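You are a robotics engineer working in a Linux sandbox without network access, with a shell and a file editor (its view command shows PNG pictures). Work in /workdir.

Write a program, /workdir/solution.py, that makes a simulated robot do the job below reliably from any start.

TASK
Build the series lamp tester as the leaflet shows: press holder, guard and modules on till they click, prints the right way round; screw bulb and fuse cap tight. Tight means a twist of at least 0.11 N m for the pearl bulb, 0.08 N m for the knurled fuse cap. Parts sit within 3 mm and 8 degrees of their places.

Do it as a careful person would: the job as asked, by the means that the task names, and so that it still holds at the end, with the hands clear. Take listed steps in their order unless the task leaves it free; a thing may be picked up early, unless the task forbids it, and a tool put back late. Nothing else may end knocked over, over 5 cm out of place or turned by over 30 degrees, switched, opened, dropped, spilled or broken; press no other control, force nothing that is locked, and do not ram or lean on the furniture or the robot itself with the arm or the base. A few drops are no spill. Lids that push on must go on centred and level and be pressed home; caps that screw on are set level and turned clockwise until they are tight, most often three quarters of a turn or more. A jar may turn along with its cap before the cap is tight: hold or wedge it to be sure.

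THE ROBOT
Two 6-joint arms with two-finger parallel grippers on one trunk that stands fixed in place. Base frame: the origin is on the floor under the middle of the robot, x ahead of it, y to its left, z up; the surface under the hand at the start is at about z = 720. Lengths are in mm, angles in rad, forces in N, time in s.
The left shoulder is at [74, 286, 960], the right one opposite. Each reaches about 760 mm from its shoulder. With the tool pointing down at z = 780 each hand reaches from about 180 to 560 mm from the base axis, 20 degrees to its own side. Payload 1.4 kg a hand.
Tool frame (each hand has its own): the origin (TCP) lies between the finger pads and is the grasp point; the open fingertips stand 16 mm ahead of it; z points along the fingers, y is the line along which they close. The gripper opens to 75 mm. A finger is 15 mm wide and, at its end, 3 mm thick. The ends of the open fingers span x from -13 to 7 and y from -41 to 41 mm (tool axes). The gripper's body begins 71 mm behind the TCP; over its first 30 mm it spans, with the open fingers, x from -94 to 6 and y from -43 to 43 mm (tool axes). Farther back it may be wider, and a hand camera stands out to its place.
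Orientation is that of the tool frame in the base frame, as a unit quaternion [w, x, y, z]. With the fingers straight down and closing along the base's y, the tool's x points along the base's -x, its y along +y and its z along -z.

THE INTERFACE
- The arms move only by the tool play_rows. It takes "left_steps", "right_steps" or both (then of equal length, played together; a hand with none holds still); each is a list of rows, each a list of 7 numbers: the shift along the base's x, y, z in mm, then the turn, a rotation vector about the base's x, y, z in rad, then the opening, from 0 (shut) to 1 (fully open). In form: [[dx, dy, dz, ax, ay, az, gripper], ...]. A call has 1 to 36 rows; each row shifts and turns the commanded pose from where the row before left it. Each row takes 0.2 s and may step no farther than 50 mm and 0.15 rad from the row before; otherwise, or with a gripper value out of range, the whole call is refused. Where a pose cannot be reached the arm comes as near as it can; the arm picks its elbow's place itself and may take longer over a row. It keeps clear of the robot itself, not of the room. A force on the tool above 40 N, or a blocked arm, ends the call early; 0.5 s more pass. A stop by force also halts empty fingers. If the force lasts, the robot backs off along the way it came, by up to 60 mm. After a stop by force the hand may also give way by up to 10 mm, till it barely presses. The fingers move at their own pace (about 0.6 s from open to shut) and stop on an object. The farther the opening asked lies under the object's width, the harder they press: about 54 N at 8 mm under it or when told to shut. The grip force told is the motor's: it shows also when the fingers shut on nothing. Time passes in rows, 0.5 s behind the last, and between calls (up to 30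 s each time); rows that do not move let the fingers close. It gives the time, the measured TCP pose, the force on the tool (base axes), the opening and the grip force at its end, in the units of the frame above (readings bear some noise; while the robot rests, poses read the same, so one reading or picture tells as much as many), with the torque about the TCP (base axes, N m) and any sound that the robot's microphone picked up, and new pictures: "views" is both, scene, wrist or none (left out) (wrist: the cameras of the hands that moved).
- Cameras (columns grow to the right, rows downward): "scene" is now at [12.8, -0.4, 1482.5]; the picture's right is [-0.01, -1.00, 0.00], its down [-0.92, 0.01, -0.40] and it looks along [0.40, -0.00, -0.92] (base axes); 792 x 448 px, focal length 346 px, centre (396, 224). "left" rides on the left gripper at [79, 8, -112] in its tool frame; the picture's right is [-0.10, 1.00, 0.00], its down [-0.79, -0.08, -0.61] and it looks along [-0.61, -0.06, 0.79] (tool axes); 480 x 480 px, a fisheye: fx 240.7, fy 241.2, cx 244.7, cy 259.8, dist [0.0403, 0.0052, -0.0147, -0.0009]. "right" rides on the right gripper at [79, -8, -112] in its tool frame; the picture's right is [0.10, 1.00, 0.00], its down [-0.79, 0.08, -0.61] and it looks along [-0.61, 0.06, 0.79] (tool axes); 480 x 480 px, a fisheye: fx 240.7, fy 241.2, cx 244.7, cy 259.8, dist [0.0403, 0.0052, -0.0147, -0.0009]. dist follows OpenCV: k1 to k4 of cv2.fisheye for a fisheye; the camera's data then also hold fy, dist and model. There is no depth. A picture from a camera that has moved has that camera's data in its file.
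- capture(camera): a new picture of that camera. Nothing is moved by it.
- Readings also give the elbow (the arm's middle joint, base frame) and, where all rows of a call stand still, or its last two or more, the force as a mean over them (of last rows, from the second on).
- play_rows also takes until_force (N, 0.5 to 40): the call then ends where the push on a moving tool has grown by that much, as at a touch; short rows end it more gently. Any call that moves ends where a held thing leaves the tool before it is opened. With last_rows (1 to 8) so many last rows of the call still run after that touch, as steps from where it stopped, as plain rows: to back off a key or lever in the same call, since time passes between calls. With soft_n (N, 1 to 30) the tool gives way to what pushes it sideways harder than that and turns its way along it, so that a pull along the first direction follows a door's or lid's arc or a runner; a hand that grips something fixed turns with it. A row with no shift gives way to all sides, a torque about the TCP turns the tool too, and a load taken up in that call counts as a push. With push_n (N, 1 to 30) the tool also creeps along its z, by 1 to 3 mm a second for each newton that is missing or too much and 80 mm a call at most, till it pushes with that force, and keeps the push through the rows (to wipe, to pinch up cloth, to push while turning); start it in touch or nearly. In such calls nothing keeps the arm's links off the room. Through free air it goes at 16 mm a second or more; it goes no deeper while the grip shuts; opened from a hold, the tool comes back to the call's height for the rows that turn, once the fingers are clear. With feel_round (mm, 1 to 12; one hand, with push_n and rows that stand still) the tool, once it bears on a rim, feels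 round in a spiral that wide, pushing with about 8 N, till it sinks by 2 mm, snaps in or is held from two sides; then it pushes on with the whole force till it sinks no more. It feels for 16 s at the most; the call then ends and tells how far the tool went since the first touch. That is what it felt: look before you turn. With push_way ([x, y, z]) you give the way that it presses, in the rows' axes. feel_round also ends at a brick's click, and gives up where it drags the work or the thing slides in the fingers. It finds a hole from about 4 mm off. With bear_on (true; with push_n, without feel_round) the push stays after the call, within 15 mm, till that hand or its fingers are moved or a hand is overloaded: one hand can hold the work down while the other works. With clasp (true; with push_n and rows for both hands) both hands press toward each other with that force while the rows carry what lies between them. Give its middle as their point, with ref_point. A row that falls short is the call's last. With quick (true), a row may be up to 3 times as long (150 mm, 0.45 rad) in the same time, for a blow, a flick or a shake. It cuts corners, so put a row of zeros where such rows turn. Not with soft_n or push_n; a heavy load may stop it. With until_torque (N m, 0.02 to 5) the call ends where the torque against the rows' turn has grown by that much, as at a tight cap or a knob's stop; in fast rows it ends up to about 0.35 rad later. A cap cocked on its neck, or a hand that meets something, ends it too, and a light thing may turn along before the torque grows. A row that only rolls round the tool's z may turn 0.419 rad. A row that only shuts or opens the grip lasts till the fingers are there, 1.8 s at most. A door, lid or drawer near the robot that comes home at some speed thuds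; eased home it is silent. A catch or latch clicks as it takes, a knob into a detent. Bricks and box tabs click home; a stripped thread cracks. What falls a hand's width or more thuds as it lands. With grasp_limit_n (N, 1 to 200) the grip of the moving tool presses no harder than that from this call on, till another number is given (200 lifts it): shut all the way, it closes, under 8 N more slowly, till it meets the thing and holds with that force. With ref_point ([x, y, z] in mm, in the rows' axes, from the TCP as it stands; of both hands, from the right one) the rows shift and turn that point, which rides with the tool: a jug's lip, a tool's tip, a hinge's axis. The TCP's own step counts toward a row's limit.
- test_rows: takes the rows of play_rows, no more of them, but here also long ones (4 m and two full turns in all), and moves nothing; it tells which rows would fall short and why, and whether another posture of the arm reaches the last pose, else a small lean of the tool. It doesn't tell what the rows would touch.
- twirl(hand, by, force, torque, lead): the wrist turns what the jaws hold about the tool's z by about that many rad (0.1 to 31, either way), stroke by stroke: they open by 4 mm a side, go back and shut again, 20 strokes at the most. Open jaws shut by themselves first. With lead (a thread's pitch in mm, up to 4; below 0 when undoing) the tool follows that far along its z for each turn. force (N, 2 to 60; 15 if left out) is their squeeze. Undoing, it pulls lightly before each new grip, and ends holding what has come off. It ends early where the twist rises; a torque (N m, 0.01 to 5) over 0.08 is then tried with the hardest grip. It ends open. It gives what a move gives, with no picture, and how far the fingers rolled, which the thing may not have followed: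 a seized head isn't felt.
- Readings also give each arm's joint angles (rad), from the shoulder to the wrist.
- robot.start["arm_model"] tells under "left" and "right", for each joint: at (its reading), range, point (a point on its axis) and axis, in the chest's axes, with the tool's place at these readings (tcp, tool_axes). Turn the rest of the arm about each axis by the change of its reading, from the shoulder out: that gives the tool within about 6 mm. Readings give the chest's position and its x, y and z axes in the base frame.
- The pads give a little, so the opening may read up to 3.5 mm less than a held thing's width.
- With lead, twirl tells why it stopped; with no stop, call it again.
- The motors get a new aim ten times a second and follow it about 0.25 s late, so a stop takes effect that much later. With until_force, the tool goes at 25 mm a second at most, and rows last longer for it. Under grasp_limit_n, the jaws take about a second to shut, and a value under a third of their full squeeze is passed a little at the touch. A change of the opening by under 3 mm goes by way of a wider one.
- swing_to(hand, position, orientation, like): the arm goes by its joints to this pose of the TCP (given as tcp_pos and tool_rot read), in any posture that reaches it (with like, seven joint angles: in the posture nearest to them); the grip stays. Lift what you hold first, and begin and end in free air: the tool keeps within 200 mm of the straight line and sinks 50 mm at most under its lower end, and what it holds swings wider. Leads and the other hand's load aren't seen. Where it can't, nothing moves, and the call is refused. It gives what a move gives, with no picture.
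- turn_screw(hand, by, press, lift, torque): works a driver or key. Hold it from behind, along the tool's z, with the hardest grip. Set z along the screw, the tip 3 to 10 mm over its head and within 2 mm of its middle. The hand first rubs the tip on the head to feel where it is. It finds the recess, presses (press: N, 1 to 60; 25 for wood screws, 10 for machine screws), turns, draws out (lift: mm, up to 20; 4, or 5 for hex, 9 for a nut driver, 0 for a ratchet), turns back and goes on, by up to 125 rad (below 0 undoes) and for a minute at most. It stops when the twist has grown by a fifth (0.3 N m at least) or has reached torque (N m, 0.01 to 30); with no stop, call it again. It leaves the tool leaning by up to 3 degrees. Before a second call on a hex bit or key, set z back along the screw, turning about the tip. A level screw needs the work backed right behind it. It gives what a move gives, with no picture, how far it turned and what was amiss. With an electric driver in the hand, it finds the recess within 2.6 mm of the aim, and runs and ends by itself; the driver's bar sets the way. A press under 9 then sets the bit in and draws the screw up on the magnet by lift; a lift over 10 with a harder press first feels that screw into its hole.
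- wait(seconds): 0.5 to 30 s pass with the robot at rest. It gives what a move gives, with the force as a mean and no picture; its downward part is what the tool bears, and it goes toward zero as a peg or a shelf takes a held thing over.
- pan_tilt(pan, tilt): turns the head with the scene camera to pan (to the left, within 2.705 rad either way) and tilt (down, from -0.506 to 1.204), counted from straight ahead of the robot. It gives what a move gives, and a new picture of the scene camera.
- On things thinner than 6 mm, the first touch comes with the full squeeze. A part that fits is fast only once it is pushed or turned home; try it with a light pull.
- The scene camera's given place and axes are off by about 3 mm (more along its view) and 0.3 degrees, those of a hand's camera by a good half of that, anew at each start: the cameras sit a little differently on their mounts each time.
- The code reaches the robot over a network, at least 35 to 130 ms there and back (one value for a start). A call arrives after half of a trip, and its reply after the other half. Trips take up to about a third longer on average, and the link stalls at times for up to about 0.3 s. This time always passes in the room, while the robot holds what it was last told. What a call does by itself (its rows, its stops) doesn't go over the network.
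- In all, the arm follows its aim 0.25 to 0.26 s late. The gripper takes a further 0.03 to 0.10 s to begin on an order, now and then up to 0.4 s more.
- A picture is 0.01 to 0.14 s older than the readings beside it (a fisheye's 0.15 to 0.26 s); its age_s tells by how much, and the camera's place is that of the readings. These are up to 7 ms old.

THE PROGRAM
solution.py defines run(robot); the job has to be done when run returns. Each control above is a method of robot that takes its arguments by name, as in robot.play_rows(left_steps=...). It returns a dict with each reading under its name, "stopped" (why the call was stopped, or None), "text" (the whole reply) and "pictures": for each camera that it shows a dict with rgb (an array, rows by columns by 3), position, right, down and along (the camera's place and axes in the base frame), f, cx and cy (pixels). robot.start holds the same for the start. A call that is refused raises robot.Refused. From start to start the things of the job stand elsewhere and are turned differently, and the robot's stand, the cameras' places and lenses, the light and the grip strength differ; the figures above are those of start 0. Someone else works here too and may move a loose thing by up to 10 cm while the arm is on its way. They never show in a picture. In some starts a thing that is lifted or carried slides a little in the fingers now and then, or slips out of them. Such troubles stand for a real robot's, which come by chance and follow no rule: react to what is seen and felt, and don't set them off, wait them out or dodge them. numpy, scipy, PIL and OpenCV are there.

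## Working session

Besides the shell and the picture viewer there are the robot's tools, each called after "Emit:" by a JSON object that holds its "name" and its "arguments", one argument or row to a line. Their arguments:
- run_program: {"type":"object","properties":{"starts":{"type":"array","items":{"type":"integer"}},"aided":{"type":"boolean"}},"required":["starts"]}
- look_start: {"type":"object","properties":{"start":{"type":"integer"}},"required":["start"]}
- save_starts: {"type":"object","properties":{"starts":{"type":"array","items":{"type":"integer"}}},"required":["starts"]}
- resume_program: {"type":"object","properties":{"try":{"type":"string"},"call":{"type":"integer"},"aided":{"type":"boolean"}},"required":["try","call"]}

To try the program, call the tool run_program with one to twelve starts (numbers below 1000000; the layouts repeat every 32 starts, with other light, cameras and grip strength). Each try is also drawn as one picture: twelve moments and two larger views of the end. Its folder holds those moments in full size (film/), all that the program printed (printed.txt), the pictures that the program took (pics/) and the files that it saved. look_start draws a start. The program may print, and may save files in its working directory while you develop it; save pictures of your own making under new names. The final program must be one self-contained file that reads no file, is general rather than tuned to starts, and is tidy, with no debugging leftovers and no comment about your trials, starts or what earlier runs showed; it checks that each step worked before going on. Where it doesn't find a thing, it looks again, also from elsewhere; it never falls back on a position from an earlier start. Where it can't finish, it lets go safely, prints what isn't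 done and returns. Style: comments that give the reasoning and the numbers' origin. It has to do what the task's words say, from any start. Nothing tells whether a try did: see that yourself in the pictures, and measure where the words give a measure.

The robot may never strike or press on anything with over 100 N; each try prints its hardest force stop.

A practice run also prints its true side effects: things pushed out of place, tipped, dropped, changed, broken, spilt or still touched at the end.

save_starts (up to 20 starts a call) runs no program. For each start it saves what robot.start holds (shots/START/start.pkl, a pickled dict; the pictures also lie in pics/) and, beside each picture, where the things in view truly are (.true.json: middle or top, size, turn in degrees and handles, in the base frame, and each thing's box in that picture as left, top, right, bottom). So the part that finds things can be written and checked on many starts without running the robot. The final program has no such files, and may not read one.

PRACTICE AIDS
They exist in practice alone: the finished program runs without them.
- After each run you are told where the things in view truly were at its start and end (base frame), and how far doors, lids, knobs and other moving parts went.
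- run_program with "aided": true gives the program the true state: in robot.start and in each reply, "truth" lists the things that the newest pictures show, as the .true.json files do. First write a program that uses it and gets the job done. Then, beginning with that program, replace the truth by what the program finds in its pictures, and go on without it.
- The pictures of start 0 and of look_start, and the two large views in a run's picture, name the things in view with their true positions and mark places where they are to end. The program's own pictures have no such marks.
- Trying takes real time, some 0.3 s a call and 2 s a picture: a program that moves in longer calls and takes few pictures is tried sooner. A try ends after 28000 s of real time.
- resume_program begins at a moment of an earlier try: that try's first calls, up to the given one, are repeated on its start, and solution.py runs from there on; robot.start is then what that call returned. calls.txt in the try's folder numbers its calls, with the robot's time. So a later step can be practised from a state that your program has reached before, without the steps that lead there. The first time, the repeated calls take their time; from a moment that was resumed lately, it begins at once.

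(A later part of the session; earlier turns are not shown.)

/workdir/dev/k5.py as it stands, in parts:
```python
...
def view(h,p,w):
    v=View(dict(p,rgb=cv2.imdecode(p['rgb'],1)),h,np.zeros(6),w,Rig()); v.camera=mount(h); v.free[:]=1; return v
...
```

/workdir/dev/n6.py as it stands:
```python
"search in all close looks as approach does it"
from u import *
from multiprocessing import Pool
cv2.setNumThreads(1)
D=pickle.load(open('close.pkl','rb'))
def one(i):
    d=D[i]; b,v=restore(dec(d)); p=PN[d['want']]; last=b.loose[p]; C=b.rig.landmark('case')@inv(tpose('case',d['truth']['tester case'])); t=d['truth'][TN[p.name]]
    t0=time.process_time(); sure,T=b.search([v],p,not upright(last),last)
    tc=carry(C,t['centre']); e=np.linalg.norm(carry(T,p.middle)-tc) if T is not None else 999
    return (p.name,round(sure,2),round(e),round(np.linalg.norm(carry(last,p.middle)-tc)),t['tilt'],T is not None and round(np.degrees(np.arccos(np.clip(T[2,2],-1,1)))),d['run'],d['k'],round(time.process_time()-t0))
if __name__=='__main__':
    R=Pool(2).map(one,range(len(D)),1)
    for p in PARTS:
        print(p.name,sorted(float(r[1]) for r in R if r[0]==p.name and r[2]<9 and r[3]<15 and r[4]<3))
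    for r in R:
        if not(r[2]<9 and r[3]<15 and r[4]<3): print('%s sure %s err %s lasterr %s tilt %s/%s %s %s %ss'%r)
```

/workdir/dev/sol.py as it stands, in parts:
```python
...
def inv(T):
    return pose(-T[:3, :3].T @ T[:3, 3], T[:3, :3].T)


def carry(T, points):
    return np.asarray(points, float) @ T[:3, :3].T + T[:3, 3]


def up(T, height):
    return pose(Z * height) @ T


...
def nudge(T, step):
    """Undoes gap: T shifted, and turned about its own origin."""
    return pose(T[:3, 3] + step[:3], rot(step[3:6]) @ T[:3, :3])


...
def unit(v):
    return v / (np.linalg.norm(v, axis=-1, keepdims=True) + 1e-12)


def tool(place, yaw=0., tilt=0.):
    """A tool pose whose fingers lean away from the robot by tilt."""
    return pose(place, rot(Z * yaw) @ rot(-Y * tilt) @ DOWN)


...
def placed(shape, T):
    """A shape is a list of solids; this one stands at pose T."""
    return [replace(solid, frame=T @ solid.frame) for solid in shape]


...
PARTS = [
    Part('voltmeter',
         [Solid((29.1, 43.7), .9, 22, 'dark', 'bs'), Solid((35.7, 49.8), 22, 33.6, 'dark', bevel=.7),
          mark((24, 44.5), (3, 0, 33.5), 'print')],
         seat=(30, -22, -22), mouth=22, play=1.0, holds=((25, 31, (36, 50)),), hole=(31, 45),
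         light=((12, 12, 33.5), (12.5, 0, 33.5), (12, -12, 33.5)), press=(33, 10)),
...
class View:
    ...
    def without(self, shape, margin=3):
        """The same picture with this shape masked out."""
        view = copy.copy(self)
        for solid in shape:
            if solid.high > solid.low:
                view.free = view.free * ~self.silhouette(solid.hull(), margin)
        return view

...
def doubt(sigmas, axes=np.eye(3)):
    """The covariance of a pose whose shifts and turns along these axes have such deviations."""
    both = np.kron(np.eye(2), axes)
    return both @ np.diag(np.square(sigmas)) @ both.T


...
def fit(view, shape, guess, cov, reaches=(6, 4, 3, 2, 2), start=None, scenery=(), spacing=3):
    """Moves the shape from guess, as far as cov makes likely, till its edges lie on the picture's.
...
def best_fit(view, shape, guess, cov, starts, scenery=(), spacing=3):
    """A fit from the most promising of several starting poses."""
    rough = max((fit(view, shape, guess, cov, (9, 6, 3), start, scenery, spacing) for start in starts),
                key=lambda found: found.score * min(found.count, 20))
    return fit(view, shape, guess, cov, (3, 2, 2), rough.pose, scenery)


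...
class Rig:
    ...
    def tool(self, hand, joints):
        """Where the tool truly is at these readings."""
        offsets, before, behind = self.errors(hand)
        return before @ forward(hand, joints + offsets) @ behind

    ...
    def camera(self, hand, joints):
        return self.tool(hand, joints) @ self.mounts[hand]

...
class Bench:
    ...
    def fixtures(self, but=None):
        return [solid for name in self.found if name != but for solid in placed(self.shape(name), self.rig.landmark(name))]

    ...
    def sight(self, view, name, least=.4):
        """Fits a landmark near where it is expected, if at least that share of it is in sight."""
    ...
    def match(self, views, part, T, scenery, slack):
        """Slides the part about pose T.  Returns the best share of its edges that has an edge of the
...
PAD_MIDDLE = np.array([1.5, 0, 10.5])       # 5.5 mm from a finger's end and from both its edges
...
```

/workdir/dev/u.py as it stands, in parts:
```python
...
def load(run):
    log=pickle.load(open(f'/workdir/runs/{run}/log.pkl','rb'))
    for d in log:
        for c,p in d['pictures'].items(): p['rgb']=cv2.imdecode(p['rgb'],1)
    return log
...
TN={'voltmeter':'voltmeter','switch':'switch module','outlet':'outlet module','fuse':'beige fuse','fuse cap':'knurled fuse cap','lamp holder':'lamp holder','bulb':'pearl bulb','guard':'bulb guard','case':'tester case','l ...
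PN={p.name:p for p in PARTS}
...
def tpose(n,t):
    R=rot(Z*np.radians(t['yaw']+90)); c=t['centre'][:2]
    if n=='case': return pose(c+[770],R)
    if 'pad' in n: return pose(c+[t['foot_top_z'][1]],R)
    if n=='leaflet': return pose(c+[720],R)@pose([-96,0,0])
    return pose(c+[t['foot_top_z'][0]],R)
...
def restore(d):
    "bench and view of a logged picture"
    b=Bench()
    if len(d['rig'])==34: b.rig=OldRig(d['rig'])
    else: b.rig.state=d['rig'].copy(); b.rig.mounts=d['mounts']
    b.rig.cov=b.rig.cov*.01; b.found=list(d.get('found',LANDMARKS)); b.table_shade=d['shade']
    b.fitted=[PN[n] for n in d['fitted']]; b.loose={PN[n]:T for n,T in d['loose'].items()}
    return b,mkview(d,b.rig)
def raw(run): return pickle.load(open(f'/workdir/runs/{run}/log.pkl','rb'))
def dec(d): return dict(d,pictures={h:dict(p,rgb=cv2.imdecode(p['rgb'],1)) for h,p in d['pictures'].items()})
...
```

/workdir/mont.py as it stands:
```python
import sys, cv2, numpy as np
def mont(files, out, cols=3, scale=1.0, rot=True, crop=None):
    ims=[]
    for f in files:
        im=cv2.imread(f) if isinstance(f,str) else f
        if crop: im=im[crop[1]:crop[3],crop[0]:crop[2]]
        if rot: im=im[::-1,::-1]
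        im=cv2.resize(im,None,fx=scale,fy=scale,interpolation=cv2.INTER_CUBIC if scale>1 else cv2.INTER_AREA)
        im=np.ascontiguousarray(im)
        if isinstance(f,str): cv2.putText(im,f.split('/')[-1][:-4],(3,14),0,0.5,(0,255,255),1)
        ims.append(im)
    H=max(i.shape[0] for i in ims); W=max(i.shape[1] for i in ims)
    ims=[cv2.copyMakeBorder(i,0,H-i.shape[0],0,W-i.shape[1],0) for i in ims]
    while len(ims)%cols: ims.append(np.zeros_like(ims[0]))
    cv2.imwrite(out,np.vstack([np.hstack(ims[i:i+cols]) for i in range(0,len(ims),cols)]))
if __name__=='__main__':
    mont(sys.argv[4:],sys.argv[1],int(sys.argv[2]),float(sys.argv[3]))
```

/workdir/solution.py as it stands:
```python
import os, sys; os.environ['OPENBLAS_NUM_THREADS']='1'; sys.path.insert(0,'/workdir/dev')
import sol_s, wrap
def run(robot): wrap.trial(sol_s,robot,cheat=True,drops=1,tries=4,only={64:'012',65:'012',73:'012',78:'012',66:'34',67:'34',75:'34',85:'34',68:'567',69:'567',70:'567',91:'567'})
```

```bash
cd /workdir/dev
grep -v "survey" ../runs/019_start68/dbg.txt | cut -c1-150 | sed -n 12,75p
```

```text
61 t182 close lamp holder 0.27 reach 40 | err [-8.5  5.2 12.1] yaw -42 tilt 21/22
64 t212 at lamp holder 0.87/207 moved [-1.6  2.4 -0.7] [ 1.  1. -0.] arm off [ 1.8 -3.   8.4] [-1.4 -1.8 -0.2] | err [-10.    7.6  11.3] yaw -42 tilt 
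70 t228 width  left 39.2 tilt 14 
71 t230 to  True [478.  68. 752.] [0. 0. 1.] 
73 t249 in hand  0.68/179 [ 0.3  0.3 -0.3] [ 0.9  1.1 -0. ] 
73 t249 offset lamp holder [-6.1  1.2 36.8] [ 1.5  2.1 -0.3] | true [-5.  0. 37.] yaw 44 tilt 1
79 t267 in hand  0.69/180 [ 0.2  0.1 -0.1] [ 0.3 -0.2 -0. ] 
79 t267 offset lamp holder [ 0.   1.2 20.7] [ 0.2 -0.   0.1] | true [ 0.  1. 21.] yaw 45 tilt 2
84 t282 in hand  0.70/179 [-0.4 -0.5  0. ] [-0.7  0.6  0. ] 
84 t282 offset lamp holder [-0.4 -0.2 21.9] [-0.6  0.6  0. ] | true [ 0.  0. 22.] yaw 44 tilt 2
85 t284 went  [ 0.1 -0.  15.2] [-0.2 -0.6 -0.3] 
86 t287 went  [ 0.5 -0.2 15.4] [-0.5 -0.3  0.1] 
87 t288 in hand  0.73/179 [0.4 0.1 0. ] [ 0.2 -0.6  0. ] 
87 t288 STUCK lamp holder [ 1.7  0.4 15.9] [-0.3 -0.9  0.2] | true [ 2.  1. 16.] yaw 45 tilt 2
92 t301 in hand  0.76/183 [-0.2  0.9 -1.2] [ 2.4  1.1 -0. ] 
92 t301 offset lamp holder [-0.8  0.4 18.3] [ 2.4  1.2 -0.3] | true [ 2. -3. 18.] yaw 44 tilt 1
93 t304 went  [ 2.6 -1.  16.8] [-0.9 -0.4 -0. ] 
94 t307 went  [ 2.9 -3.  17.1] [-1.  -1.1 -0.2] 
95 t308 in hand  0.54/183 [-0.3 -0.4 -0.1] [-0.1  0.7 -0. ] 
95 t308 STUCK lamp holder [ 4.1 -3.9 17.4] [-1.2 -0.4  0. ] | true [ 6. -5. 15.] yaw 44 tilt 5
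100 t321 in hand  0.54/183 [ 0.   0.1 -0.3] [ 0.4  0.1 -0. ] 
100 t321 offset lamp holder [-0.2 -0.5 19.7] [ 0.4  0.3 -0.2] | true [ 2. -3. 18.] yaw 44 tilt 4
101 t323 went  [ 2.9 -2.2 16.8] [-0.5 -1.   0.1] 
102 t327 went  [ 2.7 -3.1 17. ] [-0.6 -1.2 -0.1] 
103 t328 in hand  0.45/191 [-1.3 -0.4 -1.3] [1.5 1.9 0. ] 
103 t328 STUCK lamp holder [ 2.9 -3.8 16.2] [ 0.8  0.6 -0.1] | true [ 6. -5. 15.] yaw 44 tilt 6
109 t344 in hand  0.44/207 [-0.6 -0.  -1. ] [1.2 1.3 0. ] 
109 t344 offset lamp holder [-1.3  1.1 20.9] [1.1 1.1 0.2] | true [ 5. -3. 19.] yaw 45 tilt 7
110 t347 went  [ 3.5 -3.2 16.6] [-0.7 -1.3 -0.2] 
111 t350 went  [ 3.5 -3.4 16.7] [-0.9 -1.6 -0.2] 
112 t351 in hand  0.44/210 [-0.6 -0.4 -0.2] [ 0.2 -0.2  0. ] 
112 t351 STUCK lamp holder [ 4.3 -5.7 17.2] [-0.7 -1.8 -0.3] | true [10. -8. 14.] yaw 44 tilt 11
119 t370 in hand  0.43/213 [ 0.   0.2 -0.5] [0.8 0.1 0. ] 
119 t370 offset lamp holder [ 2.6 -1.8 20.5] [ 0.8 -0.   0.1] | true [ 8. -4. 17.] yaw 45 tilt 9
122 t378 in hand  0.48/227 [-0.2  1.  -1.5] [ 2.9 -0.4  0. ] 
122 t378 offset lamp holder [-0.6  0.4 19.8] [ 2.9 -0.5  0. ] | true [ 5. -2. 18.] yaw 45 tilt 10
123 t380 went  [-0.2 -1.4 15.2] [-0.6 -0.5  0.3] 
124 t383 went  [ 0.4 -2.7 15.5] [-0.7 -0.7 -0.3] 
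125 t384 in hand  0.58/227 [1.3 0.3 1.2] [-0.6 -1.5  0. ] 
125 t384 STUCK lamp holder [ 2.2 -3.  17.1] [-1.5 -2.2 -0.4] | true [ 7. -5. 12.] yaw 45 tilt 13
130 t395 in hand  0.41/225 [-0.7  0.4 -1.2] [ 1.3 -0.1  0. ] 
130 t395 offset lamp holder [-3.6  3.5 20.1] [ 1.6 -0.1  0. ] | true [ 7. -4. 16.] yaw 45 tilt 10
134 t406 in hand  0.42/226 [-0.1 -0.4  0.7] [-1.   0.4  0. ] 
134 t406 offset lamp holder [ 0.1 -0.8 21.1] [-0.9  0.4 -0.2] | true [11. -7. 15.] yaw 45 tilt 11
135 t408 went  [ 4.3 -1.6 18.3] [-0.7 -1.3 -0.1] 
136 t412 went  [ 4.8 -2.7 18.5] [-0.8 -1.4 -0.2] 
137 t413 in hand  0.64/125 [ 10.1 -10.2  -1.7] [-6.9 -1.7 -0.2] 
137 t413 STUCK lamp holder [ 17.6 -12.4  17.3] [-7.9 -3.2 -0.1] | true [17. -8. 13.] yaw 45 tilt 12
142 t424 in hand  0.53/189 [-0.5 -0.4 -0.3] [-0.4  1.1  0. ] 
142 t424 offset lamp holder [ 2.9 -5.7 21. ] [-0.5  1.3 -0.5] | true [ 2. -2. 22.] yaw 44 tilt 4
145 t432 in hand  0.68/188 [-0.7 -0.7 -0. ] [-0.8  0.9  0. ] 
145 t432 offset lamp holder [-0.3  0.4 20.3] [-0.7  1.   0.2] | true [-2.  5. 20.] yaw 45 tilt 5
146 t434 went  [ 2.4 -2.2 13.3] [-0.5 -1.  -0.1] 
146 t434 went  [ 2.4 -2.2 13.3] [-0.5 -1.  -0.1] 
147 t436 went  [ 5.2 -3.8 13. ] [-1.1 -2.  -0.3] 
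148 t437 in hand  0.66/187 [ 0.4  0.2 -0.1] [ 0.2 -0.1  0. ] 
148 t437 STUCK lamp holder [ 7.9 -5.6 14.3] [-1.2 -2.2 -0.5] | true [ 4. -1. 12.] yaw 44 tilt 8
155 t454 in hand  0.66/191 [ 0.5 -0.1  0.6] [-0.3 -1.8 -0. ] 
155 t454 offset lamp holder [-2.9  2.7 21.3] [ 0.1 -1.6 -0.1] | true [ 1. -1. 16.] yaw 44 tilt 5
157 t459 in hand  0.56/200 [-0.5  0.9 -1.5] [2.5 1.3 0. ] 
157 t459 offset lamp holder [-1.   0.6 19. ] [ 2.6  1.3 -0.1] | true [ 4. -4. 17.] yaw 44 tilt 3
158 t461 went  [ 3.7 -2.9 17.7] [-0.8 -0.6  0.1] 
159 t465 went  [ 4.7 -3.7 18. ] [-0.9 -1.1 -0.1] 
160 t466 in hand  0.43/207 [-0.5  0.  -1.2] [1.7 1.5 0. ] 
```

```bash
cd /workdir/dev; export OPENBLAS_NUM_THREADS=1; cat > h1.py <<'E'
"dataset of in-hand pictures over the mouth"
from u import *
S=[]
for path in sorted(glob.glob('/workdir/runs/01[89]_*')+glob.glob('/workdir/runs/02*')):
    run=path.split('/')[-1]
    try: log=raw(run)
    except Exception: continue
    tr={}; cur=None
    for k,(d,e) in enumerate(zip(log,log[1:])):
        tr.update({t['name']:t for t in d.get('truth') or []})
        if not d.get('held'): cur=None; continue
        if d['tag']=='insert' and d['pictures'] and not e['pictures']:
            n,held=d['held'][d['hand']]
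            if TN[n] not in [t['name'] for t in d['truth']]: continue
            if cur is None: cur=dict(run=run,n=n,held=held,shots=[]); S.append(cur)
            b,v=restore(dec(dict(d,rig=e['rig']))); b.rig.cov=b.rig.cov*30
            f=b.sight(v.without(placed(PN[n].shape,b.rig.tool(v.hand,v.joints)@held),6),'case',.15)
            if f.score<.7: continue
            C=tpose('case',tr['tester case']); t=tr[TN[n]]
            cur['shots'].append(dict(d=dict(d,rig=e['rig']),k=k,case=f.pose,centre=carry(inv(C),t['centre']),tilt=t['tilt'],old=e['held'].get(d['hand'],(0,held))[1],touched=log[k-1]['tag']=='go_in'))
S=[s for s in S if s['shots']]
pickle.dump(S,open('hand.pkl','wb')); print([(s['run'][9:],s['n'],len(s['shots'])) for s in S])
E
time python3 h1.py
```

```text
[('32', 'voltmeter', 6), ('32', 'switch', 5), ('32', 'outlet', 6), ('32', 'fuse', 3), ('32', 'fuse cap', 5), ('32', 'lamp holder', 2), ('32', 'bulb', 3), ('32', 'guard', 3), ('34', 'voltmeter', 2), ('34', 'switch', 7), ('34', 'outlet', 2), ('34', 'fuse', 7), ('34', 'fuse cap', 2), ('34', 'lamp holder', 6), ('34', 'bulb', 2), ('34', 'guard', 2), ('41', 'voltmeter', 5), ('41', 'switch', 2), ('43', 'voltmeter', 5), ('43', 'switch', 2), ('43', 'outlet', 6), ('43', 'fuse', 4), ('43', 'fuse cap', 2), ('43', 'lamp holder', 6), ('45', 'voltmeter', 3), ('45', 'switch', 2), ('45', 'outlet', 2), ('45', 'fuse', 7), ('45', 'fuse cap', 3), ('45', 'lamp holder', 6), ('45', 'lamp holder', 14), ('45', 'bulb', 3), ('45', 'guard', 2), ('46', 'voltmeter', 2), ('46', 'switch', 7), ('46', 'outlet', 3), ('46', 'fuse', 12), ('51', 'voltmeter', 3), ('51', 'switch', 3), ('51', 'outlet', 3), ('51', 'fuse', 5), ('51', 'fuse cap', 2), ('51', 'lamp holder', 22), ('51', 'bulb', 3), ('51', 'guard', 2), ('59', 'voltmeter', 3), ('59',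 'switch', 2), ('59', 'outlet', 2), ('59', 'fuse', 13), ('59', 'fuse cap', 2), ('68', 'lamp holder', 32), ('68', 'lamp holder', 5), ('68', 'bulb', 2), ('68', 'guard', 6), ('69', 'lamp holder', 4), ('69', 'bulb', 2), ('70', 'lamp holder', 1), ('70', 'bulb', 2), ('70', 'guard', 1)]
real	0m44.713s
user	0m44.139s
sys	0m0.528s
```

```bash
cd /workdir/dev; export OPENBLAS_NUM_THREADS=1; cat > h2.py <<'E'
from u import *
from multiprocessing import Pool
cv2.setNumThreads(1)
S=pickle.load(open('hand.pkl','rb'))
MID={'voltmeter':17,'switch':18,'outlet':16.5,'fuse':16,'fuse cap':11,'lamp holder':29,'bulb':37,'guard':51}
def old(view,tool,held,part,scenery,touched):
    guess,shape=tool@held,part.shape
    sight = unit(guess[:3, 3] - view.camera[:3, 3]); cov = doubt([2, 2, 2, .015, .015, .015]); cov[:3, :3] -= np.outer(sight, sight) * (2 ** 2 - .3 ** 2)
    found = fit(view, shape, guess, cov, (5, 3, 2, 2), scenery=scenery, spacing=2)
    if found.score < .65:
        cov = doubt([5, 2, 5, .02, .15, .02], tool[:3, :3])
        slid = best_fit(view, shape, guess, cov, [up(guess, -drop) for drop in (0, 5, 10)], scenery)
        found = slid if slid.score > found.score + .2 else found
    return found
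def new(view,tool,held,part,scenery,touched,sw=float(sys.argv[2]) if len(sys.argv)>2 else .04):
    guess,shape=tool@held,part.shape
    sight = unit(guess[:3, 3] - view.camera[:3, 3]); cov = doubt([2, 2, 2, .012, .012, .015]); cov[:3, :3] -= np.outer(sight, sight) * (2 ** 2 - .3 ** 2)
    swing=np.r_[np.cross(tool[:3,1],guess[:3,3]-carry(tool,PAD_MIDDLE)),tool[:3,1]]
    found = fit(view, shape, guess, cov+np.outer(swing,swing)*(sw if touched else .01)**2, (5, 3, 2, 2), scenery=scenery, spacing=2)
    if touched or found.score<.65:
        cov = doubt([3, 1, 3, .015, .015, .015], tool[:3, :3])+np.outer(swing,swing)*.15**2
        slid = best_fit(view, shape, guess, cov, [up(nudge(guess,swing*a), -drop) for drop in (0, 6) for a in (-.24,-.12,0,.12,.24)], scenery)
        found = slid if slid.score > found.score + .1 else found
    return found
def one(s):
    p=PN[s['n']]; held=s['held']; out=[]
    for sh in s['shots']:
        b,v=restore(dec(sh['d'])); tool=b.rig.tool(v.hand,v.joints); sc=b.fixtures() if p.over else ()
        f=globals()[sys.argv[1]](v,tool,held,p,sc,sh['touched']); held=inv(tool)@f.pose
        E=inv(sh['case'])@f.pose; e=carry(E,Z*MID[p.name])-sh['centre']; sight=unit((E[:3,3]-(inv(sh['case'])@v.camera)[:3,3])*[1,1,0])
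        out.append((s['n'],s['run'][9:],sh['k'],sh['touched'],f.score,e@sight,e@np.cross(Z,sight),e[2],np.degrees(np.arccos(min(1,E[2,2]))),sh['tilt']))
    return out
if __name__=='__main__':
    R=Pool(2).map(one,S,1); pickle.dump(R,open(f'h2_{sys.argv[1]}.pkl','wb'))
    for p in PARTS:
        A=np.array([r[4:] for L in R for r in L if r[0]==p.name]); dt=A[:,4]-A[:,5]
        print(f'{p.name:12}',len(A),'score %.2f'%A[:,0].mean(),'mean',A[:,1:4].mean(0),'sd',A[:,1:4].std(0),'tilt err %.1f sd %.1f'%(dt.mean(),dt.std()))
E
time python3 h2.py old; time python3 h2.py new
```

```text
voltmeter    29 score 0.82 mean [ 0.95 -0.16 -0.02] sd [0.85 0.41 0.71] tilt err -0.1 sd 0.6
switch       30 score 0.76 mean [ 0.28 -0.02  0.26] sd [0.37 0.33 0.4 ] tilt err -0.3 sd 1.0
outlet       24 score 0.86 mean [0.54 0.23 1.18] sd [0.68 0.5  0.52] tilt err -0.3 sd 0.4
fuse         51 score 0.79 mean [0.89 0.17 0.17] sd [0.91 0.48 0.54] tilt err -0.0 sd 0.5
fuse cap     16 score 0.74 mean [ 0.13  0.02 -0.15] sd [0.73 0.4  1.27] tilt err -0.3 sd 0.6
lamp holder  98 score 0.78 mean [ 0.33 -0.3  -1.2 ] sd [1.19 1.01 1.08] tilt err 0.3 sd 1.5
bulb         17 score 0.75 mean [-0.23  0.01  0.24] sd [0.64 0.42 0.97] tilt err -1.6 sd 4.4
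guard        16 score 0.77 mean [ 0.5  -0.34 -0.35] sd [0.77 0.37 1.11] tilt err -0.3 sd 0.6
voltmeter    29 score 0.83 mean [ 0.84 -0.16  0.04] sd [0.8  0.4  0.71] tilt err -0.0 sd 0.6
switch       30 score 0.76 mean [ 0.26 -0.    0.26] sd [0.47 0.34 0.34] tilt err -0.2 sd 1.0
outlet       24 score 0.86 mean [0.56 0.23 1.16] sd [0.72 0.5  0.54] tilt err -0.3 sd 0.5
fuse         51 score 0.80 mean [0.89 0.17 0.18] sd [0.9  0.48 0.53] tilt err 0.1 sd 0.6
fuse cap     16 score 0.75 mean [ 0.13  0.02 -0.16] sd [0.73 0.4  1.27] tilt err -0.3 sd 0.6
lamp holder  98 score 0.79 mean [ 0.66 -0.39 -1.21] sd [0.74 1.07 0.86] tilt err 0.9 sd 2.1
bulb         17 score 0.81 mean [-0.3   0.01  0.58] sd [2.86 0.37 1.79] tilt err 0.7 sd 6.0
guard        16 score 0.80 mean [ 0.49 -0.45 -0.36] sd [0.74 0.51 1.  ] tilt err -0.3 sd 0.6
real	0m10.160s
user	0m17.642s
sys	0m0.481s

real	0m13.662s
user	0m24.233s
sys	0m0.474s
```

```bash
cd /workdir/dev; export OPENBLAS_NUM_THREADS=1; cat > h3.py <<'E'
import pickle,sys
A,B=(pickle.load(open(f'h2_{n}.pkl','rb')) for n in ('old','new'))
for a,b in zip(A,B):
    if a[0][0]+a[0][1] in sys.argv[1:]:
        for r,q in list(zip(a,b))[:22]: print(r[0][:4],r[1],r[2],'T' if r[3] else ' ','%.2f %5.1f %5.1f %5.1f t%4.1f'%r[4:9],' | %.2f %5.1f %5.1f %5.1f t%4.1f  true %d'%q[4:])
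E
python3 h3.py "lamp holder68" "lamp holder51" bulb69 bulb68 bulb70
```

```text
lamp 51 239   0.87  -0.0   0.4  -0.6 t 1.6  | 0.86  -0.0   0.3  -0.6 t 1.6  true 2
lamp 51 245   0.81   0.2   0.6  -0.8 t 0.6  | 0.82   0.2   0.6  -0.9 t 0.7  true 1
lamp 51 248 T 0.82  -0.2   0.4  -0.6 t 0.6  | 0.84  -0.1   0.4  -0.7 t 0.6  true 1
lamp 51 251   0.86  -0.2   0.5  -1.0 t 0.3  | 0.86  -0.1   0.5  -1.1 t 0.4  true 1
lamp 51 254 T 0.81   0.3   0.4  -0.8 t 0.8  | 0.82   0.3   0.4  -0.9 t 0.8  true 1
lamp 51 260   0.84   0.6   0.5  -1.6 t 1.0  | 0.85   0.7   0.5  -1.7 t 1.1  true 1
lamp 51 265   0.84   0.2   0.7  -1.3 t 0.7  | 0.84   0.3   0.7  -1.4 t 0.7  true 0
lamp 51 268   0.88   0.4   0.4  -1.2 t 0.4  | 0.89   0.4   0.5  -1.3 t 0.5  true 1
lamp 51 271 T 0.78   0.8   0.3  -0.7 t 0.3  | 0.77   0.9   0.4  -0.8 t 0.3  true 1
lamp 51 277   0.83   0.6   0.0  -0.9 t 0.4  | 0.84   0.7   0.1  -1.0 t 0.6  true 1
lamp 51 280 T 0.83   0.7   0.1  -1.7 t 0.5  | 0.85   0.9   0.2  -1.8 t 0.6  true 1
lamp 51 284   0.87   0.7   0.1  -1.2 t 0.8  | 0.87   0.7   0.2  -1.3 t 0.9  true 1
lamp 51 289   0.90   0.3  -0.1  -1.0 t 0.9  | 0.89   0.3  -0.1  -1.1 t 1.0  true 1
lamp 51 292 T 0.83   0.2  -0.1  -1.8 t 1.0  | 0.82   0.2  -0.1  -1.8 t 1.0  true 2
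lamp 51 297   0.85   0.5   0.7  -0.9 t 0.8  | 0.83   0.5   0.7  -0.9 t 0.9  true 1
lamp 51 300   0.83   0.5   0.0  -1.6 t 0.9  | 0.82   0.6   0.1  -1.7 t 0.9  true 1
lamp 51 303 T 0.82   0.7   0.7  -1.5 t 0.6  | 0.82   0.8   0.8  -1.6 t 0.7  true 1
lamp 51 307   0.82   0.5   0.9  -1.7 t 0.7  | 0.81   0.5   0.9  -1.8 t 0.7  true 1
lamp 51 310   0.89   0.5   0.6  -1.4 t 0.5  | 0.87   0.5   0.6  -1.4 t 0.5  true 1
lamp 51 313 T 0.83   1.0   0.2  -1.8 t 0.5  | 0.83   1.0   0.2  -1.8 t 0.5  true 1
lamp 51 319   0.84   0.5   0.3  -1.4 t 0.5  | 0.84   0.5   0.3  -1.5 t 0.5  true 1
lamp 51 322   0.83   0.6   0.4  -1.1 t 0.7  | 0.81   0.6   0.4  -1.1 t 0.7  true 1
lamp 68 73   0.68  -0.4   0.1  -1.3 t 2.5  | 0.68  -0.5   0.1  -1.2 t 2.6  true 1
lamp 68 79   0.69  -0.1   0.0  -1.3 t 0.2  | 0.70  -0.1   0.0  -1.2 t 0.2  true 2
lamp 68 84   0.70  -0.2  -0.0  -1.2 t 0.9  | 0.70  -0.2   0.0  -1.1 t 0.7  true 2
lamp 68 87 T 0.73  -0.2  -0.9  -1.1 t 1.0  | 0.76   0.5  -0.9  -1.4 t 1.8  true 2
lamp 68 92   0.66  -0.5  -0.4  -1.8 t 0.3  | 0.67   0.1  -0.4  -2.0 t 0.9  true 1
lamp 68 95 T 0.60  -0.1  -0.1  -1.4 t 3.6  | 0.68   1.3  -0.3  -0.5 t 9.4  true 5
lamp 68 100   0.63   0.3  -0.1  -1.5 t 2.7  | 0.77   1.4  -0.1  -0.5 t 8.5  true 4
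lamp 68 103 T 0.63   0.4  -0.4  -1.4 t 4.5  | 0.74   1.4  -0.8  -0.5 t10.1  true 6
lamp 68 109   0.62  -0.4  -0.4  -0.1 t 8.5  | 0.74   1.4  -0.6  -0.4 t11.3  true 7
lamp 68 112 T 0.56  -0.4  -0.7  -0.3 t12.3  | 0.70   1.8  -1.2  -0.7 t14.7  true 11
lamp 68 119   0.58  -0.6  -0.3  -0.5 t10.7  | 0.67   1.6  -0.9  -1.0 t13.0  true 9
lamp 68 122   0.60  -0.3  -0.7   0.4 t11.5  | 0.69   1.8  -1.1  -0.0 t13.6  true 10
lamp 68 125 T 0.62  -1.6  -0.1  -0.2 t14.9  | 0.71   0.5  -0.7  -0.6 t16.7  true 13
lamp 68 130   0.64  -1.0  -0.8  -0.4 t12.3  | 0.69   1.1  -1.2  -0.8 t13.9  true 10
lamp 68 134   0.61  -0.9  -0.9   0.0 t13.8  | 0.64   1.1  -1.3  -0.3 t15.1  true 11
lamp 68 137 T 0.69  -0.4  -0.5   0.1 t14.7  | 0.68   1.7  -1.1  -0.2 t16.4  true 12
lamp 68 142   0.71  -0.6  -0.7  -0.1 t 6.4  | 0.73   1.2  -1.1  -0.7 t 8.3  true 4
lamp 68 145   0.66   0.4  -0.4   0.2 t 6.9  | 0.71   2.2  -0.8  -0.4 t 8.9  true 5
lamp 68 148 T 0.72   0.4  -0.3   0.1 t 9.7  | 0.77   2.1  -0.7  -0.3 t11.7  true 8
lamp 68 155   0.64  -0.1  -0.4  -1.6 t 4.8  | 0.82   0.8  -0.6  -0.8 t 9.2  true 5
lamp 68 157   0.65   0.2  -0.3  -1.8 t 2.8  | 0.83   0.8  -0.3  -0.7 t 7.7  true 3
lamp 68 160 T 0.65  -0.2  -0.5   0.3 t 9.2  | 0.76   1.2  -0.6   0.1 t11.6  true 7
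lamp 68 268   0.87   1.2  -0.4  -2.5 t 1.7  | 0.86   1.2  -0.4  -2.5 t 1.6  true 2
lamp 68 273   0.92   0.5   0.3  -1.7 t 0.3  | 0.93   0.5   0.3  -1.7 t 0.3  true 1
lamp 68 278   0.89   0.6   0.6  -1.4 t 0.2  | 0.90   0.6   0.6  -1.4 t 0.2  true 1
lamp 68 281 T 0.91   0.7   0.5  -1.2 t 0.6  | 0.91   0.7   0.5  -1.2 t 0.6  true 1
lamp 68 284   0.91   0.8   0.2  -1.5 t 0.1  | 0.91   0.8   0.2  -1.5 t 0.1  true 1
bulb 68 337   0.83   0.7  -0.2  -0.4 t 0.8  | 0.83   0.7  -0.2  -0.4 t 0.8  true 4
bulb 68 339   0.81  -0.1  -0.3   0.4 t 0.7  | 0.81  -0.1  -0.3   0.4 t 0.6  true 3
bulb 69 120   0.66   0.4   0.3  -0.5 t 1.2  | 0.83  -7.0   0.2   4.4 t15.4  true 1
bulb 69 122   0.55   0.1   0.4  -0.3 t 0.2  | 0.72  -7.4  -0.1   5.0 t15.9  true 1
bulb 70 107   0.88  -0.6  -0.5   1.3 t 0.5  | 0.88  -0.6  -0.5   1.3 t 0.5  true 4
bulb 70 109   0.91   0.0  -0.5   0.4 t 0.8  | 0.91   0.1  -0.5   0.4 t 0.7  true 4
```

```bash
cd /workdir; grep -l feel_round dev/*.py runs/*/solution.py runs/*/calls.txt 2>/dev/null | head; grep -E "lamp holder|went" runs/018_start51/dbg.txt | cut -c1-120 | sed -n '/at lamp/,$p' | head -48
```

```text
runs/008_start1/solution.py
runs/008_start12/solution.py
233 t609 at lamp holder 0.88/225 moved [-0.2 -0.6 -0.5] [ 0.4  0.2 -0.1] arm off [0.6 1.6 3.1] [-0.2 -0.5  0. ] | err [-
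239 t627 offset lamp holder [-2.7  1.9 40.4] [1.  1.2 0.3] | true [-2.  1. 40.] yaw 83 tilt 2
245 t641 offset lamp holder [ 0.7  0.8 18.1] [ 0.6 -0.   0.1] | true [ 1.  0. 18.] yaw 82 tilt 1
246 t643 went  [ 1.3 -0.4 16. ] [-0.1 -0.6 -0. ] 
247 t646 went  [ 1.3 -0.9 16.3] [-0.2 -0.5  0.1] 
248 t647 STUCK lamp holder [ 1.9 -1.1 16.4] [-0.3 -0.5  0.1] | true [ 2. -1. 17.] yaw 82 tilt 1
251 t652 offset lamp holder [ 0.1 -0.7 21. ] [-0.2  0.  -0.3] | true [ 1.  0. 20.] yaw 82 tilt 1
252 t654 went  [ 1.7 -1.2 16.5] [-0.2 -0.4 -0.3] 
253 t657 went  [ 1.5 -0.5 16.7] [-0.5 -0.8 -0.2] 
254 t658 STUCK lamp holder [ 2.  -1.5 17. ] [-0.7 -0.8 -0.2] | true [ 2. -1. 17.] yaw 82 tilt 1
260 t672 offset lamp holder [-0.6  0.8 16.7] [0.1 0.3 0.2] | true [ 0.  1. 16.] yaw 82 tilt 1
265 t685 offset lamp holder [ 1.4 -0.1 21.7] [ 0.2 -0.3  0.2] | true [ 2.  0. 22.] yaw 82 tilt 0
268 t693 offset lamp holder [-0.3 -0.8 21.5] [ 0.2 -0.1 -0.2] | true [ 0. -1. 21.] yaw 82 tilt 1
269 t694 went  [ 2.  -0.5 16.5] [-0.5 -0.4  0. ] 
270 t697 went  [ 2.  -1.1 16.5] [-0.5 -0.4 -0.1] 
271 t698 STUCK lamp holder [ 2.2 -2.  16.8] [-0.6 -0.4 -0.1] | true [ 2. -2. 17.] yaw 82 tilt 1
277 t712 offset lamp holder [-0.9  0.4 19.3] [-0.1 -0.1  0. ] | true [ 0.  2. 19.] yaw 82 tilt 1
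278 t714 went  [ 0.5 -0.7 16.9] [-0.3 -0.3 -0.2] 
279 t717 went  [ 0.7 -0.7 17.1] [-0.3 -0.3  0. ] 
280 t718 STUCK lamp holder [ 1.4 -0.4 17.1] [-0.3 -0.5  0.1] | true [ 2.  1. 17.] yaw 82 tilt 1
284 t726 offset lamp holder [ 1.7  1.9 19. ] [ 0.1  0.3 -0. ] | true [ 1.  1. 18.] yaw 82 tilt 1
289 t740 offset lamp holder [-1.2  0.9 20.9] [ 0.4  0.2 -0.1] | true [-2.  0. 21.] yaw 82 tilt 1
290 t742 went  [ 2.9 -0.7 16.6] [-0.4 -0.7 -0.1] 
291 t744 went  [ 2.2 -0.9 16.7] [-0.9 -1.   0. ] 
292 t745 STUCK lamp holder [ 3.4 -1.9 17. ] [-0.9 -1.   0.1] | true [ 2. -2. 17.] yaw 82 tilt 2
297 t757 offset lamp holder [-2.6 -2.5 19.4] [0.1 0.1 0.1] | true [ 0.  0. 19.] yaw 82 tilt 1
300 t764 offset lamp holder [-0.9 -0.9 19.4] [ 0.   0.2 -0. ] | true [ 1.  2. 19.] yaw 82 tilt 1
301 t766 went  [ 1.3 -0.2 16.6] [-0.2 -0.4 -0. ] 
302 t768 went  [ 0.5 -1.1 17.2] [-0.4 -0.6 -0.4] 
303 t769 STUCK lamp holder [ 1.1 -1.2 17.4] [-0.2 -0.6 -0.4] | true [ 3.  1. 17.] yaw 82 tilt 1
307 t777 offset lamp holder [ 3.2  5.4 19.3] [0.  0.1 0. ] | true [ 2.  3. 19.] yaw 82 tilt 1
310 t784 offset lamp holder [ 0.5  0.8 20.4] [ 0.2 -0.2 -0.1] | true [-1. -2. 21.] yaw 82 tilt 1
311 t786 went  [ 2.4 -0.7 16.5] [-0.2 -0.6 -0.1] 
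312 t789 went  [ 2.6 -0.3 16.9] [-0.3 -0.8 -0.1] 
313 t790 STUCK lamp holder [ 3.4 -0.6 16.8] [-0.4 -0.7 -0.1] | true [ 1. -3. 17.] yaw 82 tilt 1
319 t804 offset lamp holder [-1.3 -2.4 20.8] [-0.1 -0.2  0.1] | true [-1. -2. 20.] yaw 82 tilt 1
322 t811 offset lamp holder [-0.3 -0.2 19.9] [-0.1  0.   0.1] | true [ 0.  0. 20.] yaw 82 tilt 1
323 t813 went  [-0.6 -0.6  9.7] [-0.  -0.2 -0.1] 
323 t813 went  [-0.6 -0.6  9.7] [-0.  -0.2 -0.1] 
330 t822 check lamp holder 0.75/127 merit 0.61 [ 0.1  0.3 -1.6] [-0. -0. -0.] | true [0. 0. 0.] yaw 82 tilt 0
the lamp holder is fitted
352 t880 went  [-0.3 -1.2 18.1] [-0.1 -0.7 -0.1] 
352 t880 went  [-0.3 -1.2 18.1] [-0.1 -0.7 -0.1] 
416 t1074 went  [ 0.2 -0.4 -2.3] [ 0.1 -0.1  0. ] 
416 t1074 went  [ 0.2 -0.4 -2.3] [ 0.1 -0.1  0. ] 
```

```bash
cd /workdir; cat > dev/h4.py <<'E'
import glob,re,sys,numpy as np,collections
np.set_printoptions(precision=1,suppress=True,linewidth=200)
R=collections.defaultdict(list)
for f in sum((glob.glob(f'/workdir/runs/{a}*/dbg.txt') for a in sys.argv[1:]),[]):
    for l in open(f):
        m=re.match(r'\d+ t\d+ (STUCK|offset) ([a-z ]+) \[(.*?)\] \[(.*?)\] \| true \[(.*?)\] yaw \S+ tilt (\d+)',l)
        if m and int(m[6])<3: R[m[2],m[1]].append(np.r_[np.fromstring(m[3],sep=' '),np.fromstring(m[5],sep=' ')])
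for k,v in sorted(R.items()):
    v=np.array(v); e=v[:,:3]-v[:,3:]
    print(k,len(v),'est-true',e.mean(0),e.std(0),*(('true z',v[:,5],'r',np.hypot(v[:,3],v[:,4])) if k[1]=='STUCK' else ()))
E
python3 dev/h4.py 018 019
```

```text
('bulb', 'offset') 10 est-true [ 0.5 -0.1  1.1] [2.2 1.3 1.2]
('fuse', 'STUCK') 5 est-true [-0.7  0.5 -0.2] [0.4 0.4 0.4] true z [22. 22. 22. 22. 22.] r [2.  2.8 2.8 4.2 4.2]
('fuse', 'offset') 46 est-true [ 0.4 -0.9  0.5] [0.4 0.7 0.5]
('fuse cap', 'offset') 16 est-true [ 0.1 -0.3 -0.2] [0.5 0.6 1.5]
('guard', 'STUCK') 1 est-true [0.6 1.7 1.5] [0. 0. 0.] true z [4.] r [3.]
('guard', 'offset') 15 est-true [ 0.5  0.  -0.6] [0.7 1.  1. ]
('lamp holder', 'STUCK') 15 est-true [ 0.  -0.5 -0.1] [1.1 1.1 0.8] true z [17. 17. 17. 17. 17. 17. 17. 17. 17. 17. 17. 17. 16. 16. 16.] r [4.5 3.6 2.2 5.4 2.2 2.2 2.8 2.2 2.8 3.2 3.2 2.2 2.2 2.2 2.8]
('lamp holder', 'offset') 52 est-true [-0.2 -0.4 -0.4] [1.7 1.5 1.4]
('outlet', 'STUCK') 2 est-true [1.1 0.3 0.3] [0.9 0.3 0.8] true z [22. 21.] r [4.5 3. ]
('outlet', 'offset') 21 est-true [0.1 0.  0.6] [0.7 0.5 0.6]
('switch', 'STUCK') 2 est-true [0.2 0.6 0.2] [0.  0.2 0.5] true z [22. 21.] r [5.4 4.1]
('switch', 'offset') 24 est-true [0.1 0.  0.2] [0.5 0.4 0.4]
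('voltmeter', 'offset') 28 est-true [ 1.1 -0.2  0.3] [0.7 0.4 0.9]
```

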